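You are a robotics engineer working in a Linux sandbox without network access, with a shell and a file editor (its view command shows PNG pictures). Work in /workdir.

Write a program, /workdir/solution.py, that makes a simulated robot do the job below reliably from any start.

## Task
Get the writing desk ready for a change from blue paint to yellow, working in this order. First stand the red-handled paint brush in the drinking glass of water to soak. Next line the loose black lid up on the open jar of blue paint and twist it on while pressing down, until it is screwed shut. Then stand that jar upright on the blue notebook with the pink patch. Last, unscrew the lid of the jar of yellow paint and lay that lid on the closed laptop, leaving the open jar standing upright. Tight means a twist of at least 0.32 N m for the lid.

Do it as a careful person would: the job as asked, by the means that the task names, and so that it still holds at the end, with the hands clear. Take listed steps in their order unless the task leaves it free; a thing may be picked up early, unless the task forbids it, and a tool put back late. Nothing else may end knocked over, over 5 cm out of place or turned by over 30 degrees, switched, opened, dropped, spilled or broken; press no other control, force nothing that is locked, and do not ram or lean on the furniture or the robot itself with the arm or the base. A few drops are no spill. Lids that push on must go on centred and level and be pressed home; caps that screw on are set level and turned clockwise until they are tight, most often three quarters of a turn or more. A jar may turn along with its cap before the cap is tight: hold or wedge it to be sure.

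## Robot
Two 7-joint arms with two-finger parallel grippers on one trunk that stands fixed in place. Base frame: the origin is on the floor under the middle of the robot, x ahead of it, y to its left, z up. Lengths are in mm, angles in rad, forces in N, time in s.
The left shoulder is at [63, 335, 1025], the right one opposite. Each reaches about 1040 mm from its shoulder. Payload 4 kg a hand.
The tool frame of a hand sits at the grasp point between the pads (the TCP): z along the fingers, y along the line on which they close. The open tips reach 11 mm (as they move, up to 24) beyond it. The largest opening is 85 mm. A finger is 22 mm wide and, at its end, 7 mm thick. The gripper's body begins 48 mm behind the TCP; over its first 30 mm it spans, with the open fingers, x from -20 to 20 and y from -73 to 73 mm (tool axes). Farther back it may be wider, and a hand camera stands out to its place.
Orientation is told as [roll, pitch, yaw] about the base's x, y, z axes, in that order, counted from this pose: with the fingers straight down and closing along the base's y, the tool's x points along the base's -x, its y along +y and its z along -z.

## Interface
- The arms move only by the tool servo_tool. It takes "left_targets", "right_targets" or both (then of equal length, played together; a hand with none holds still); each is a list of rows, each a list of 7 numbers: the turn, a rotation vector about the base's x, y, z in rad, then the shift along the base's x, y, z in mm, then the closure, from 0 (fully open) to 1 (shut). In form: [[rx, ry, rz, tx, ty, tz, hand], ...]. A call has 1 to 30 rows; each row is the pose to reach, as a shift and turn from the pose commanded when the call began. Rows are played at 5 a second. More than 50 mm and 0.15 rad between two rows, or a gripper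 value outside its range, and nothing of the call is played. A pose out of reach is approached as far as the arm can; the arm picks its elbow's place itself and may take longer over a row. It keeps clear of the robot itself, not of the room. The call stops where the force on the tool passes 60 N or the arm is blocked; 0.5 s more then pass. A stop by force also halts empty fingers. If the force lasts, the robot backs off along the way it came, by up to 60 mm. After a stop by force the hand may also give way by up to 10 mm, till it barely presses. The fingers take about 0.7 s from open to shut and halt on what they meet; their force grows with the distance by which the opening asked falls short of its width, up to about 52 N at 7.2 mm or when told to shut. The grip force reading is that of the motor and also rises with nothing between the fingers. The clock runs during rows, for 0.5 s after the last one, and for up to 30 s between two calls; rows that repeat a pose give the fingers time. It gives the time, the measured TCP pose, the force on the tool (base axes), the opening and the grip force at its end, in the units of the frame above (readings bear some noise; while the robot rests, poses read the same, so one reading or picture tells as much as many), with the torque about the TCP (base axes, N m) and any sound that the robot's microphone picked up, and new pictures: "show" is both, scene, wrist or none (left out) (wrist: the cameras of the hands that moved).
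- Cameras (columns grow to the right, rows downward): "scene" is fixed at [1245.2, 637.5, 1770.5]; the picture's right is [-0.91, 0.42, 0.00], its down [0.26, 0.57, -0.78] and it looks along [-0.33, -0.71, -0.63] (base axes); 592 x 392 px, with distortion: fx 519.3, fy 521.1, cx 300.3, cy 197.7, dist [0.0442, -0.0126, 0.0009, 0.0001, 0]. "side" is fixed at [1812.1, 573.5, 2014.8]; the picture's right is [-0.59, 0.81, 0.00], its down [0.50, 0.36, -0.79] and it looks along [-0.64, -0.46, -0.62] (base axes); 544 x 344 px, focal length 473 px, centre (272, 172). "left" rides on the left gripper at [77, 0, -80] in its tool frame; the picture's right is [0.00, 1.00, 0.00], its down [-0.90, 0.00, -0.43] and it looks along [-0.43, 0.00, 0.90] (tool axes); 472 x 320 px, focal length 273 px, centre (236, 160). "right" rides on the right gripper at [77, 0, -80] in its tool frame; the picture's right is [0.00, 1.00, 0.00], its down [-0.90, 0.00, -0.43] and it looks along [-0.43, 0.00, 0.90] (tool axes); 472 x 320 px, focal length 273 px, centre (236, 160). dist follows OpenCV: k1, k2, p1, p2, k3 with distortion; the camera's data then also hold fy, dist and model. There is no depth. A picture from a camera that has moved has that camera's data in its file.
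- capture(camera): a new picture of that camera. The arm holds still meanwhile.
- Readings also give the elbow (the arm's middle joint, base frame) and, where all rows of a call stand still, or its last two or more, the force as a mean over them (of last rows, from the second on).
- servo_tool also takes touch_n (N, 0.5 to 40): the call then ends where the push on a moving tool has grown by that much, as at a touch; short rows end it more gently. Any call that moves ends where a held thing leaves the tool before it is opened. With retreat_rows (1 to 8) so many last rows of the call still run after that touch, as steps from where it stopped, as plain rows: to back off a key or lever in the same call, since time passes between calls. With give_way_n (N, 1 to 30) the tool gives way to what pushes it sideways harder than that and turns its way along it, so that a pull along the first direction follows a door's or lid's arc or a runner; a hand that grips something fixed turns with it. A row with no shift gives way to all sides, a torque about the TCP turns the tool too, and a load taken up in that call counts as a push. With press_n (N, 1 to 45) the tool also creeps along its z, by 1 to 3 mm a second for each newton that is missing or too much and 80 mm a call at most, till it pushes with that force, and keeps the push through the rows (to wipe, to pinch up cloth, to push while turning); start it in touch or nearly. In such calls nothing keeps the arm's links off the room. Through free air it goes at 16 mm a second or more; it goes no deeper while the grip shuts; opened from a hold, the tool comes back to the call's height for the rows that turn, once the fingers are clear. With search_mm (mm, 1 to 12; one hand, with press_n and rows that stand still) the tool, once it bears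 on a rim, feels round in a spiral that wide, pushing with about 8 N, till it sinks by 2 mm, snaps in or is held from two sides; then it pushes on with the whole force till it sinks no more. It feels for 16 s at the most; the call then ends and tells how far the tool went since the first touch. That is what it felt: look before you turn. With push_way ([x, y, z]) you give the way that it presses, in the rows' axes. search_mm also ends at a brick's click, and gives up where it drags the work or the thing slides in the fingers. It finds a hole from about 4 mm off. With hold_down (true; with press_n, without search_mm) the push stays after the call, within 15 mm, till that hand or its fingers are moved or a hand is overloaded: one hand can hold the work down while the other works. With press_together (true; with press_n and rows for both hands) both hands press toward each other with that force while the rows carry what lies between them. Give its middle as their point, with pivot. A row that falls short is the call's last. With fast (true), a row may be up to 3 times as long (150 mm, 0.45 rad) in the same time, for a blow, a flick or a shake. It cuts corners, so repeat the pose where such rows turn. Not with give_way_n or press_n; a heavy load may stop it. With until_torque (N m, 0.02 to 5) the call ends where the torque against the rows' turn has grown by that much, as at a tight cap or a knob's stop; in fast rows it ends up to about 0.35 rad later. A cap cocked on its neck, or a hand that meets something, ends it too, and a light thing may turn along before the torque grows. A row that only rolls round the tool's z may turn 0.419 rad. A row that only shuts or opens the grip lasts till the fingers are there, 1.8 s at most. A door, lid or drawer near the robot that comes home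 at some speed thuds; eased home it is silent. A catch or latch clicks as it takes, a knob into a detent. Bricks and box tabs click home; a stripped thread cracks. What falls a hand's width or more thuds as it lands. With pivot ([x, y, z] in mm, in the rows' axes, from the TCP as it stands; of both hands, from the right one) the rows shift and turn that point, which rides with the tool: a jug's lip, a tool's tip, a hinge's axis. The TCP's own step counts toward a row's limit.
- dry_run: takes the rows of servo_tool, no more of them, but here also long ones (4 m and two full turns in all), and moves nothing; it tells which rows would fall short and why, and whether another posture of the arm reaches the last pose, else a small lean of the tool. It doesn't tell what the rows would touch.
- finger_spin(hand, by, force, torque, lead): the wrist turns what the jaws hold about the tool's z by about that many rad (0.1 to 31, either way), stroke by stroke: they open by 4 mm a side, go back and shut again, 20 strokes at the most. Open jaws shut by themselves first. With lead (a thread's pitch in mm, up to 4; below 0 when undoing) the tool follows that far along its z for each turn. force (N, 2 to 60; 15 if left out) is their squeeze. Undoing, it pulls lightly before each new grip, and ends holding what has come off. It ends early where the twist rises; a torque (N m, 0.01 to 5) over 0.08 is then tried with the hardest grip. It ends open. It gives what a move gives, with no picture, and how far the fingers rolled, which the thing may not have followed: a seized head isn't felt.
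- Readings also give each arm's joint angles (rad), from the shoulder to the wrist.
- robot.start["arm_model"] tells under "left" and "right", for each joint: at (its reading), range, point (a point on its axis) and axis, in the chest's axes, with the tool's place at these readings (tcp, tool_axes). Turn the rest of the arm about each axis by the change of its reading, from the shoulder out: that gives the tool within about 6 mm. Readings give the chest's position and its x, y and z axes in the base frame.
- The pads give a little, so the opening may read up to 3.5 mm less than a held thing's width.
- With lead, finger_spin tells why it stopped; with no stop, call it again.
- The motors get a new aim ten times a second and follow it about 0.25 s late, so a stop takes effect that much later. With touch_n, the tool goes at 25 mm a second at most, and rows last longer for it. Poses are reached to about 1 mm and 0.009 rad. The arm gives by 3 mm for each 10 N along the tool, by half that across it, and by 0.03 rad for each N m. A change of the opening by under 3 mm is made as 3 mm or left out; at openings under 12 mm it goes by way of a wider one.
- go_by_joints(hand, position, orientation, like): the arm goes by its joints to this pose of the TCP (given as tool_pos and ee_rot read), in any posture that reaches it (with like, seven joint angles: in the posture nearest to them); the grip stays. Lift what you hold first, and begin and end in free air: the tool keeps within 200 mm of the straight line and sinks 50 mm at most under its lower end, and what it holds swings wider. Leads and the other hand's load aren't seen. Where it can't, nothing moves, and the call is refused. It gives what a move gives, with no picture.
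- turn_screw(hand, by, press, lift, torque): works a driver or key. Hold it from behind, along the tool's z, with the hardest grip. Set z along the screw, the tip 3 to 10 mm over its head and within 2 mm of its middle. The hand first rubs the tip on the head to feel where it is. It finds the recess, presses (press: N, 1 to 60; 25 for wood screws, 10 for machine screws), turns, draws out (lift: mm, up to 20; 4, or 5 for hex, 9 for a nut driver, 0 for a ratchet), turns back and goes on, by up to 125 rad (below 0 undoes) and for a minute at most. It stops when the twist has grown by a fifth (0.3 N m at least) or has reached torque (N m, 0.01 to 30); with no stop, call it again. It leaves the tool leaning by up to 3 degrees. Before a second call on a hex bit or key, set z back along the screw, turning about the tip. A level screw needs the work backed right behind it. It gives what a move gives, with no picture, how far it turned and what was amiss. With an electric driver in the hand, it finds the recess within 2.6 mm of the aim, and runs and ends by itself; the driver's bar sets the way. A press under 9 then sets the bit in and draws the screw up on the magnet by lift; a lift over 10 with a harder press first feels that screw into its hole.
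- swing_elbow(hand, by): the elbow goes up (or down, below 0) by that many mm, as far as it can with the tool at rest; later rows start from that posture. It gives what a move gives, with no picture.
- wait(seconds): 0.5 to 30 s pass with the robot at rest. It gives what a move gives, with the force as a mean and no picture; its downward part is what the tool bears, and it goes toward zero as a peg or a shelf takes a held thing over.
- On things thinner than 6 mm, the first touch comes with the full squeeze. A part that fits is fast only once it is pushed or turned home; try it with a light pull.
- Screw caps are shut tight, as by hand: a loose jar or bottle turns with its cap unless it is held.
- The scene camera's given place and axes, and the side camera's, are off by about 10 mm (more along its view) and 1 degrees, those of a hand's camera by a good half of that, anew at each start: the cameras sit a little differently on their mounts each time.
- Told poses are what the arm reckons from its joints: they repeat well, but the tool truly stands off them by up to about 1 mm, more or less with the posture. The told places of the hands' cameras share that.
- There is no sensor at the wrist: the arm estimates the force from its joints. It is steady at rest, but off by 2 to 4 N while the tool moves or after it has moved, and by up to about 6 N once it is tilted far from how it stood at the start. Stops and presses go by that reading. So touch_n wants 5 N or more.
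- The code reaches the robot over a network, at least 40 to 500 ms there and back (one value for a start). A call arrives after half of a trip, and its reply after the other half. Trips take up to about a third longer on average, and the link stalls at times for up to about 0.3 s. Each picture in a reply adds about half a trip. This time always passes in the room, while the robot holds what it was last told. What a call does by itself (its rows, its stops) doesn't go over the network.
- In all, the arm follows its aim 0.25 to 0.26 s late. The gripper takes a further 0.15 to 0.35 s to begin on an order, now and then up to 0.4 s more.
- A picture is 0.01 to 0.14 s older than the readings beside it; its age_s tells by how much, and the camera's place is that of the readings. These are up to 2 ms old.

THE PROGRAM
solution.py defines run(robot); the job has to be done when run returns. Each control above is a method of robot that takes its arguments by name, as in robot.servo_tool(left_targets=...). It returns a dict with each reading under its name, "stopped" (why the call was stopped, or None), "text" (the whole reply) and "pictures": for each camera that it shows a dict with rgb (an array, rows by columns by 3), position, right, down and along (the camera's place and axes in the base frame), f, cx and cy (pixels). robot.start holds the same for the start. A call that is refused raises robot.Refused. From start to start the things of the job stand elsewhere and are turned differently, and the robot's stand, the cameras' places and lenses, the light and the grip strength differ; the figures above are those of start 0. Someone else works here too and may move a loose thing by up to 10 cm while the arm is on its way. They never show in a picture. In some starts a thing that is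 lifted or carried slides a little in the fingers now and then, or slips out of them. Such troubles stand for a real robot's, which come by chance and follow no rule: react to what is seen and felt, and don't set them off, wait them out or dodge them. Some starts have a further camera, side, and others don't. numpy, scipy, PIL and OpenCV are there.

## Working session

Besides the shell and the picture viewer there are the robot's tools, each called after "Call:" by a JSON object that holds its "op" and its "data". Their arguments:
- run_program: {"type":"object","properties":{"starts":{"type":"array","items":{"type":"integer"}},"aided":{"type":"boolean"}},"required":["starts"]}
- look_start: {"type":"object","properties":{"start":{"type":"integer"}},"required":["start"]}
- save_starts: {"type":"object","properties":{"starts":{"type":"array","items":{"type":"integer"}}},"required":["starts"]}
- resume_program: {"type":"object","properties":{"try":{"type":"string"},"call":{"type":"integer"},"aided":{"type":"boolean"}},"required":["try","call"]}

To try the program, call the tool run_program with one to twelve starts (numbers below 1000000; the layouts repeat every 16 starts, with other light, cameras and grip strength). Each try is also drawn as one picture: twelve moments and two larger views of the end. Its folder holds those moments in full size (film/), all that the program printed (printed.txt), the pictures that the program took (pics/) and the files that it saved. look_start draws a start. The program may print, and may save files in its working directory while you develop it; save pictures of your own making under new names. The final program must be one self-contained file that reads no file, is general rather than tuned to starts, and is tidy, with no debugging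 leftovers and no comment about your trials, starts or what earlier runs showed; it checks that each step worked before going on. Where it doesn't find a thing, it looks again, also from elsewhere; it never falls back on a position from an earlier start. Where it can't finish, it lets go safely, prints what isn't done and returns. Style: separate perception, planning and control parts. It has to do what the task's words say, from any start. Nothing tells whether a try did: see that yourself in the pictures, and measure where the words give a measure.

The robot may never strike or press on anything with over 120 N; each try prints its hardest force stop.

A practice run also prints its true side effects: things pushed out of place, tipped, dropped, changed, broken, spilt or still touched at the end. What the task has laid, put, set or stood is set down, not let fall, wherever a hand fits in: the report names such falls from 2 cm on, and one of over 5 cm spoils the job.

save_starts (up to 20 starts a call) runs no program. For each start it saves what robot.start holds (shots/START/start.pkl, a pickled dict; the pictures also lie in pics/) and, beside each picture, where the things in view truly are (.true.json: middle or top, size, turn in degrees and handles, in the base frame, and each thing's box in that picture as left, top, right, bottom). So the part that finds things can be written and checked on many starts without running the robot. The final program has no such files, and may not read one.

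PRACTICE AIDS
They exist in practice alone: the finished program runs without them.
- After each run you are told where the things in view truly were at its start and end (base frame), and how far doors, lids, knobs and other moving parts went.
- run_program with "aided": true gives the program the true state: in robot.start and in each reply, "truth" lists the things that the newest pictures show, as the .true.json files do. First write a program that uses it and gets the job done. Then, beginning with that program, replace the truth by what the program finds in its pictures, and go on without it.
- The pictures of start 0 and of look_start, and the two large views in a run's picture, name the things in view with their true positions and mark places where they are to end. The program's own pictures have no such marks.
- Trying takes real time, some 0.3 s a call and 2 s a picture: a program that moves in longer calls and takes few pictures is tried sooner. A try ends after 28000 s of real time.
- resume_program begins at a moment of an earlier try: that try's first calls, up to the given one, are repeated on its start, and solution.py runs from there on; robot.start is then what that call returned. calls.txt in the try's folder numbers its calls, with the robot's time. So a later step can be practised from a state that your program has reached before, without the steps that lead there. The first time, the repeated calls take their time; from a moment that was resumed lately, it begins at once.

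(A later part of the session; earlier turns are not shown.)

```bash
cd /workdir; ls dev dev/src runs; cat dev/src/p1_geometry.py
```

```text
dev:
X.pkl
_sol.py
common.py
ds.py
e1.py
e2.py
e3.py
e4.py
e5.py
e6.py
e7.py
explib.py
he.py
lay.py
lib.py
ov.py
sh.py
src
t1.py
t2.py
t3.py
t4.py
t5.py

dev/src:
p1_geometry.py
p2_perception.py
p3_planning.py

runs:
002_start0
003_start0
004_start5
005_start7
006_start7
007_start7
008_start0
009_start9
010_start112
010_start131
010_start150
010_start167
010_start186
010_start204
010_start221
010_start239
"""Change a writing desk over from blue paint to yellow.

The right hand fetches, sets down and twists; the left hand steadies a jar near the desk's
front edge and lends its camera. The parts below are: geometry, perception, planning, control
and the job itself. Lengths are in mm and angles in rad, in the robot's base frame.
"""
import itertools
from dataclasses import dataclass, replace
from functools import cached_property, lru_cache

import cv2
import numpy as np
from scipy import ndimage, optimize, sparse
from scipy.sparse.csgraph import dijkstra
from scipy.spatial.transform import Rotation

# ======================================================================================
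# Geometry: sizes of the things, poses and the desk's frame
# ======================================================================================

DEG = np.pi / 180
UP = np.array([0.0, 0.0, 1.0])

DESK_Z, MAT_Z, NOTEBOOK_Z, LAPTOP_Z = 760.0, 761.0, 772.0, 778.0  # heights of the tops
NOTEBOOK_SIZE, LAPTOP_SIZE = (200.0, 170.0), (310.0, 220.0)
LID_RADIUS, LID_HEIGHT = 25.5, 14.3
JAR_RADIUS, JAR_HEIGHT, CAPPED_HEIGHT = 30.0, 68.0, 72.0
GLASS_RADIUS, GLASS_HEIGHT, GLASS_FLOOR = 42.0, 125.0, 9.0
BRUSH_LENGTH, BRUSH_RADIUS = 240.0, 4.2
FULL_OPENING = 85.0


class Trouble(Exception):
    """A step did not go as planned and has to be looked at afresh."""


def unit(vector):
    return vector / np.linalg.norm(vector, axis=-1, keepdims=True)


def length(vector):
    return np.linalg.norm(vector, axis=-1)


def level(heading):
    """The horizontal unit vector(s) of the given heading(s)."""
    heading = np.asarray(heading, float)
    return np.stack([np.cos(heading), np.sin(heading), np.zeros_like(heading)], -1)


def heading_of(vector):
    return np.arctan2(vector[..., 1], vector[..., 0])


def wrapped(angle):
    return (angle + np.pi) % (2 * np.pi) - np.pi


def at_height(point, z):
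    point = np.array(point, float)
    point[..., 2] = z
    return point


def apart(a, b):
    """Horizontal distance."""
    return length((a - b)[..., :2])


class Frame:
    """One frame, or an array of them: origin p and axes R (as columns)."""

    def __init__(self, p, R):
        self.p, self.R = np.asarray(p, float), R

    def to_base(self, points):
        return points @ np.swapaxes(self.R, -1, -2) + (self.p[..., None, :] if self.p.ndim > 1 else self.p)

    def to_own(self, points):
        return (points - self.p) @ self.R


class Pose(Frame):
    """Tool poses with the fingers tilted from straight down toward a heading, the camera on top."""

    def __init__(self, p, heading, tilt=0.0):
        shape = np.broadcast_shapes(np.shape(p)[:-1], np.shape(heading), np.shape(tilt))
        self.heading, self.tilt = np.broadcast_to(heading, shape), np.broadcast_to(tilt, shape)
        ahead, cos, sin = level(self.heading), np.cos(self.tilt)[..., None], np.sin(self.tilt)[..., None]
        x, z = cos * ahead + sin * UP, sin * ahead - cos * UP
        super().__init__(np.broadcast_to(p, shape + (3,)), np.stack([x, np.cross(z, x), z], -1))

    def __getitem__(self, index):
        return Pose(self.p[index], self.heading[index], self.tilt[index])

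    def shifted(self, shift):
        return Pose(self.p + shift, self.heading, self.tilt)

    def backed(self, distance):
        """Drawn back along the fingers."""
        return self.shifted(-np.asarray(distance)[..., None] * self.R[..., 2])

    def turned(self, angle, pivot):
        """Turned about the vertical through the pivot."""
        arm = self.p - pivot
        swung = length(arm[..., :2])[..., None] * level(heading_of(arm) + angle)
        return Pose(pivot + swung + arm * UP, self.heading + angle, self.tilt)


def sampled(route, step, turn):
    """Poses along the straight legs of a route, without its first one."""
    knots = [np.r_[pose.p, pose.heading, pose.tilt] for pose in route]
    legs = []
    for a, b in zip(knots, knots[1:]):
        count = int(np.ceil(max(length((b - a)[:3]) / step, length((b - a)[3:]) / turn, 0.5)))
        legs.append(np.linspace(a, b, count + 1)[1:])
    knots = np.concatenate(legs)
    return Pose(knots[:, :3], knots[:, 3], knots[:, 4])


@dataclass
class Desk:
    """The desk's frame: from its front corner at the window, along the front edge and in depth."""
    corner: np.ndarray
    inward: float  # heading from the front edge to the wall

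    @property
    def along(self):
        return level(self.inward + np.pi / 2)

    def point(self, along, deep, z=MAT_Z):
        along, deep = np.asarray(along, float)[..., None], np.asarray(deep, float)[..., None]
        return at_height(self.corner + along * self.along + deep * level(self.inward), z)

    def coordinates(self, point):
        return (point - self.corner) @ self.along, (point - self.corner) @ level(self.inward)

    def grid(self, along, deep, step, z=MAT_Z):
        return self.point(*np.meshgrid(np.arange(*along, step), np.arange(*deep, step), indexing="ij"), z)


@dataclass
class Slab:
    """A flat rectangular thing: the middle of its top, the heading of its long side, its size."""
    top: np.ndarray
    heading: float
    size: tuple

    def inset(self, point):
        """How far inside the outline a point lies."""
        offset = point - self.top
        return np.minimum(self.size[0] / 2 - abs(offset @ level(self.heading)),
                          self.size[1] / 2 - abs(offset @ level(self.heading + np.pi / 2)))


@dataclass
class Brush:
    tip: np.ndarray  # the end of the bristles
    end: np.ndarray  # the end of the handle

    @property
    def axis(self):
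        return unit(self.end - self.tip)

    @property
    def standing(self):
        return self.axis[2] > 0.5

    def at(self, distances):
        """Points so far from the tip."""
        return self.tip + np.asarray(distances, float)[..., None] * self.axis


@dataclass
class World:
    """Where things were last seen. Round things are given by the middle of their foot."""
    desk: Desk = None
    notebook: Slab = None
    laptop: Slab = None
    brush: Brush = None
    glass: np.ndarray = None
    blue_jar: np.ndarray = None
    yellow_jar: np.ndarray = None
    lid: np.ndarray = None  # the lid that lies loose
    capped: frozenset = frozenset()  # the names of the jars that have a lid on

    def surface(self, point):
        """The height of what a thing rests on at this place."""
        z = np.full(np.shape(point)[:-1], MAT_Z)
        for slab in (self.notebook, self.laptop):
            if slab is not None:
                z = np.where(slab.inset(point) > 0, slab.top[2], z)
        return z


def tip_reach(opening):
    """How far the finger tips stand beyond the tool's point at this opening."""
    return np.sqrt(57.0 ** 2 - (opening / 2 - 4.9) ** 2) - 32.5


def hand_boxes(opening):
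    """The hand's outline as boxes (low corner, high corner) in the tool's frame, fingers first."""
    tip, half, knuckle = tip_reach(opening), opening / 2, 58.0 + 0.22 * opening
    fingers = [((-11, half, tip - 10), (11, half + 7, tip)),
               ((-11, half, tip - 41), (11, half + 13, tip - 10)),
               ((-17, min(half, 30), -100), (17, knuckle, tip - 41))]
    mirrored = [((a[0], -b[1], a[2]), (b[0], -a[1], b[2])) for a, b in fingers]
    body = [((-20, -30, -95), (20, 30, -48)),  # palm
            ((-62, -18, -132), (-36, 18, -80)),  # connector
            ((66, -17, -125), (102, 17, -86)),  # camera
            ((38, -6, -135), (66, 6, -108)),  # its stalk
            ((38, -46, -200), (88, 46, -138))]  # wrist module
    return np.array(fingers + mirrored + body, float)
```

```bash
cd /workdir; cat dev/src/p2_perception.py
```

```text
# ======================================================================================
# Perception: pictures, the hand cameras' true mounts, and finding things
# ======================================================================================

def ramp(value, start, end):
    """Rises from 0 at start to 1 at end."""
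    return np.clip((value - start) / (end - start), 0, 1)


def corners_of(boxes):
    picks = np.array(list(itertools.product((0, 1), repeat=3)))
    return boxes[:, picks, np.arange(3)]


def smoothed(picture):
    return cv2.GaussianBlur(np.float32(picture["rgb"]), (0, 0), 0.7) + 4


def white_of(pictures):
    """The colour of the bright, nearly colourless parts of the pictures."""
    log = np.log(np.concatenate([smoothed(picture)[::3, ::3].reshape(-1, 3) for picture in pictures]))
    log = log[log.mean(1) >= np.median(log.mean(1))]
    grey, cast = log.mean(1), np.zeros(3)
    for tolerance in (0.15, 0.08, 0.05):
        off = abs(log - grey[:, None] - cast).max(1)
        neutral = off <= max(tolerance, np.percentile(off, 1))
        cast = np.median(log[neutral] - grey[neutral, None], 0)
    return np.exp(cast + np.median(grey[neutral]))


@dataclass(frozen=True)
class Calibration:
    mount: np.ndarray  # how a camera sits off its told pose: mm and mrad in its own axes
    white: np.ndarray  # the colour in which it shows light grey


class View:
    """A hand camera's picture. Blockers are sets of points whose outlines hide the room."""

    def __init__(self, picture, blockers=(), calibration=None):
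        self.picture, self.blockers = picture, blockers
        self.calibration = calibration or Calibration(np.zeros(6), white_of([picture]))
        self.told = Frame(picture["position"], np.stack([picture[key] for key in ("right", "down", "along")], -1))
        self.camera = self.mounted(self.calibration.mount)
        self.focal, self.middle = picture["f"], np.array([picture["cx"], picture["cy"]]) - 0.5

    def mounted(self, mount):
        return Frame(self.told.to_base(mount[:3]), self.told.R @ Rotation.from_rotvec(mount[3:] / 1000).as_matrix())

    def project(self, points):
        seen = self.camera.to_own(points)
        return self.middle + self.focal * seen[..., :2] / np.maximum(seen[..., 2:], 1.0)

    @cached_property
    def hidden(self):
        mask = np.zeros(self.picture["rgb"].shape[:2], np.uint8)
        for points in self.blockers:
            if self.camera.to_own(points)[:, 2].max() > 20:
                cv2.fillConvexPoly(mask, cv2.convexHull(np.int32(self.project(points).clip(-9999, 9999))), 1)
        return cv2.dilate(mask, np.ones((11, 11))) > 0

    @cached_property
    def layers(self):
        """Maps of how much each pixel looks like each material, free of the camera's colour cast."""
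        colour = smoothed(self.picture) / self.calibration.white
        light = colour.mean(-1)
        green, blue = np.moveaxis(np.diff(np.log(colour)), -1, 0)  # against red, against green
        warm = -(green + blue)
        layers = {
            "shade": -light,
            "black": ramp(light, 0.5, 0.35) * ramp(np.hypot(green, blue), 0.45, 0.3),
            "colour": ramp(np.hypot(green, blue), 0.1, 0.22) * ramp(light, 0.15, 0.3),
            "wood": ramp(warm, 0.18, 0.35) * ramp(blue, -0.02, -0.08),
            "navy": ramp(blue, 0.3, 0.7),
            "yellow": ramp(blue, -0.35, -0.7) * ramp(green, -0.5, -0.35),
            "red": ramp(green, -0.05, -0.8) * ramp(blue, -0.22, -0.1),
            "tint": ramp(green, 0.02, 0.11) * ramp(green, 0.5, 0.35) * ramp(light, 0.25, 0.4),
            "cover": np.maximum(ramp(green, 0.15, 0.4) * ramp(blue, 0.1, 0.17) * ramp(light, 0.5, 0.7),
                                ramp(green, -0.05, -0.12) * ramp(blue, -0.06, -0.02) * ramp(light, 0.8, 1.0)),
        }
        return {name: np.where(self.hidden, np.nan, layer) for name, layer in layers.items()}

    def read(self, layer, pixels):
        """A layer's values at these pixels; NaN where the camera did not see."""
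        return ndimage.map_coordinates(self.layers[layer], np.moveaxis(pixels, -1, 0)[::-1], order=1, cval=np.nan)


def mean_seen(values, axis=0):
    """The mean of the values that are not NaN; NaN where there is none."""
    count = np.isfinite(values).sum(axis)
    return np.where(count > 0, np.nansum(values, axis) / np.maximum(count, 1), np.nan)


def calibrate(views):
    """A camera's calibration; its mount is the one for which the rays to matched features meet."""
    sift, matcher, features, pairs = cv2.SIFT_create(contrastThreshold=0.02), cv2.BFMatcher(), [], []
    for view in views:
        free = np.uint8(~ndimage.binary_dilation(view.hidden, iterations=12))
        keys, descriptors = sift.detectAndCompute(cv2.cvtColor(view.picture["rgb"], cv2.COLOR_RGB2GRAY), free)
        if len(keys) > 8:
            spots = (cv2.KeyPoint_convert(keys) - 0.25 - view.middle) / view.focal
            features.append((view, np.c_[spots, np.ones(len(keys))], descriptors))

    def misses(mount, first, second, rays_a, rays_b):
        a, b = first.mounted(mount), second.mounted(mount)
        base, rays_a, rays_b = unit(b.p - a.p), rays_a @ a.R.T, rays_b @ b.R.T
        across_a, across_b = np.cross(base, rays_a), np.cross(base, rays_b)
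        spread = np.hypot(length((across_a @ b.R)[:, :2]), length((across_b @ a.R)[:, :2]))
        return first.focal * np.sum(rays_a * across_b, 1) / spread

    for (first, rays_a, codes_a), (second, rays_b, codes_b) in itertools.combinations(features, 2):
        matches = [(best.queryIdx, best.trainIdx) for best, runner_up in matcher.knnMatch(codes_a, codes_b, k=2)
                   if best.distance < 0.75 * runner_up.distance]
        if len(matches) >= 8 and length(first.told.p - second.told.p) > 20:
            a, b = np.transpose(matches)
            likely = abs(misses(np.zeros(6), first, second, rays_a[a], rays_b[b])) < 10
            if likely.sum() >= 8:
                pairs.append((first, second, rays_a[a][likely], rays_b[b][likely]))

    def residuals(mount):
        return np.concatenate([misses(mount, *pair) for pair in pairs] + [mount / [12, 12, 12, 20, 20, 20]])

    mount = np.zeros(6)
    for scale in (2.0, 0.6):
        mount = optimize.least_squares(residuals, mount, loss="cauchy", f_scale=scale).x
    return Calibration(mount, white_of([view.picture for view in views]))


@dataclass(frozen=True)
class Edge:
    """Points of an outline in a thing's own frame, with more of a layer inside than outside."""
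    layer: str
    points: np.ndarray
    outward: np.ndarray
    side: int = 0  # 1: counts only where it faces away from the camera, -1: toward it


def circle(layer, radius, height, side):
    outward = level(np.arange(0, 360, 8) * DEG)
    return Edge(layer, radius * outward + height * UP, outward, side)


def polygon(layer, corners, height, side=0, count=20):
    """The sides through these corners, which run counterclockwise round the thing."""
    corners = np.c_[corners, np.full(len(corners), height)]
    runs = np.diff(corners, axis=0)
    points = corners[:-1] + np.linspace(0.08, 0.92, count)[:, None, None] * runs
    return Edge(layer, points.reshape(-1, 3), np.tile(unit(np.cross(runs, UP)), (count, 1)), side)


@dataclass(frozen=True)
class Look:
    """How a thing shows in pictures: a patch of some material for finding, edges for measuring."""
    layer: str
    heights: tuple  # of the patch, above the thing's foot
    pattern: callable  # tells which offsets (x, y) lie on the patch and which beside it
    reach: float  # of the pattern
    edges: tuple
    least: float  # the score from which the thing counts as seen
    headings: tuple = (0.0,)  # the ways it can be turned


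def round_look(layer, heights, radius, edges, least):
    def disc(x, y):
        return np.hypot(x, y) < radius - 4, abs(np.hypot(x, y) - radius - 13) < 5
    return Look(layer, heights, disc, radius + 20, edges, least)


def slab_look(layer, size, height, near_height):
    def rectangle(x, y):
        inset = np.minimum(size[0] / 2 - abs(x), size[1] / 2 - abs(y))
        return inset > 3, abs(inset + 14) < 9
    corners = np.array([(1, 1), (-1, 1), (-1, -1), (1, -1), (1, 1)]) * size / 2
    edges = polygon(layer, corners, height, 1), polygon(layer, corners, near_height, -1)
    return Look(layer, (height,), rectangle, np.hypot(*size) / 2 + 30, edges, 0.45, np.arange(0, 180, 3) * DEG)


def desk_pattern(x, y):
    """From the desk's corner, x in depth: bare wood and notebook have colour, the mat and the room little."""
    return ((x > 0) & (x < 38) & (y > 0) & (y < 600) | (x > 0) & (x < 240) & (y > 0) & (y < 60),
            (abs(x - 170) < 170) & (abs(y + 30) < 28) | (abs(x - 80) < 34) & (abs(y - 420) < 170))


def brush_pattern(x, y):
    """From the brush's middle, x toward the end of the tapering handle."""
    half_width = np.interp(x, (0, 120), (BRUSH_RADIUS, 0.5))
    flanks = (abs(x - 20) < 100) & (abs(abs(y) - 10) < 3)
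    return (x > FERRULE) & (x < 120) & (abs(y) < half_width), flanks | (x < FERRULE) & (x > -120) & (abs(y) < 9)


FERRULE = -78.0  # where the red handle begins, from the brush's middle
DESK = Look("colour", (0.0,), desk_pattern, 620, (polygon("wood", [(0, 620), (0, 0), (230, 0)], 0.0, 1, 40),),
            0.5, np.arange(-72, -17, 3) * DEG)
NOTEBOOK = slab_look("cover", NOTEBOOK_SIZE, NOTEBOOK_Z - MAT_Z, NOTEBOOK_Z - MAT_Z)
LAPTOP = slab_look("black", LAPTOP_SIZE, LAPTOP_Z - MAT_Z, 0.0)
BRUSH = Look("red", (BRUSH_RADIUS,), brush_pattern, 125,
             (polygon("red", [(110, 2), (0, 4.2), (FERRULE, 3), (FERRULE, -3), (0, -4.2), (110, -2)], BRUSH_RADIUS),),
             0.2, np.arange(0, 360, 2) * DEG)
LID = round_look("black", (LID_HEIGHT,), LID_RADIUS, (circle("shade", 25.3, 12, 1), circle("shade", 25.3, 0, -1)), 0.6)
CAPPED_JAR = round_look("black", (CAPPED_HEIGHT,), LID_RADIUS,
                        (circle("shade", 25.3, 70, 1), circle("shade", 25, 52, -1)), 0.55)
BLUE_JAR = round_look("navy", (55.0,), 19,
                      (circle("navy", 22.5, 44, 1), circle("navy", 21, 66, -1), circle("shade", 25, 52, -1)), 0.35)
YELLOW_JAR = round_look("yellow", (55.0,), 19, (circle("shade", 25, 52, -1),), 0.3)
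GLASS = round_look("tint", (40.0, 80.0, 120.0), 38, (circle("tint", 41.5, 124, 1), circle("tint", 32, 1, -1)), 0.3)


def square_grid(reach, step):
    """Horizontal offsets round zero."""
    steps = np.arange(-reach, reach + step / 2, step)
    return np.stack(np.meshgrid(steps, steps, [0.0], indexing="ij"), -1)[:, :, 0]


def peak(score):
    return np.unravel_index(np.argmax(score), score.shape)


def pattern_scores(views, look, feet, headings):
    """How well a thing would explain the views, for each heading and each cell of a grid."""
    plan = mean_seen(np.array([view.read(look.layer, view.project(feet + height * UP))
                               for view in views for height in look.heights]))
    step_i, step_j = (at_height(step - feet[0, 0], 0) for step in (feet[1, 0], feet[0, 1]))
    cells = np.arange(-int(look.reach / length(step_i)), int(look.reach / length(step_i)) + 1)
    offsets = cells[:, None, None] * step_i + cells[None, :, None] * step_j
    images = np.float32(np.nan_to_num(plan)), np.float32(np.isfinite(plan))

    def mean_over(region):
        kernel = np.float32(region / region.sum())
        total, seen = (cv2.filter2D(image, -1, kernel, borderType=cv2.BORDER_CONSTANT) for image in images)
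        return total / np.maximum(seen, 0.7)

    regions = (look.pattern(offsets @ level(heading), offsets @ level(heading + np.pi / 2)) for heading in headings)
    return np.array([mean_over(on) - mean_over(beside) for on, beside in regions])


def edge_contrast(view, edge, feet, heading):
    """The step of a layer across an outline, summed, with the thing at each cell of a grid."""
    turn = Rotation.from_rotvec(heading * UP)
    points, outward, middle = turn.apply(edge.points), turn.apply(edge.outward), feet.mean((0, 1))
    counts = edge.side * np.sum(outward * (middle + points - view.camera.p), -1) >= 0
    points, outward = points[counts], outward[counts]
    origin = view.project(middle + points)
    along = unit(view.project(middle + points + np.cross(UP, outward)) - origin + 1e-9)
    across = view.project(middle + points + outward) - origin
    across = unit(across - np.sum(across * along, -1, keepdims=True) * along + 1e-9)
    pixels = view.project(feet[:, :, None] + points)
    return np.nansum(view.read(edge.layer, pixels - across) - view.read(edge.layer, pixels + across), -1)


def snap(views, look, foot, heading, reach):
    """Move and turn a thing's outline onto the edges that the views show."""
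    turns = np.arange(-4, 5) * 0.6 * DEG if len(look.headings) > 1 else np.zeros(1)
    for _ in range(2):
        feet = foot + square_grid(reach, reach / 7)
        contrast = np.array([sum(edge_contrast(view, edge, feet, heading + turn) for view in views for edge in look.edges)
                             for turn in turns])
        best = peak(contrast)
        foot, heading, reach, turns = feet[best[1:]], heading + turns[best[0]], reach / 4, turns / 4
    return foot, heading


def find(views, look, feet, allowed=True, headings=None):
    """Foot and heading of a thing that stands at an allowed cell of a grid; None if it is not seen."""
    headings = look.headings if headings is None else headings
    scores = pattern_scores(views, look, feet, headings) * allowed
    best = peak(scores)
    if scores[best] < look.least:
        return None
    return snap(views, look, feet[best[1:]], headings[best[0]], 2 * apart(feet[0, 0], feet[0, 1]) + 1)


def find_near(views, look, foot, heading=0.0, radius=12.0):
    """As find, for a thing that should still be about where it was."""
    feet = foot + square_grid(look.reach + radius, 2.0)
    headings = heading + np.arange(-8, 9, 2) * DEG if len(look.headings) > 1 else None
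    return find(views, look, feet, apart(feet, foot) < radius, headings)


def find_desk(views):
    corners = [600.0, -250.0, DESK_Z] + square_grid(600, 6)
    found = find(views, DESK, corners, apart(corners, np.array([350.0, -500.0, 0.0])) < 280)
    return found and Desk(*found)
```

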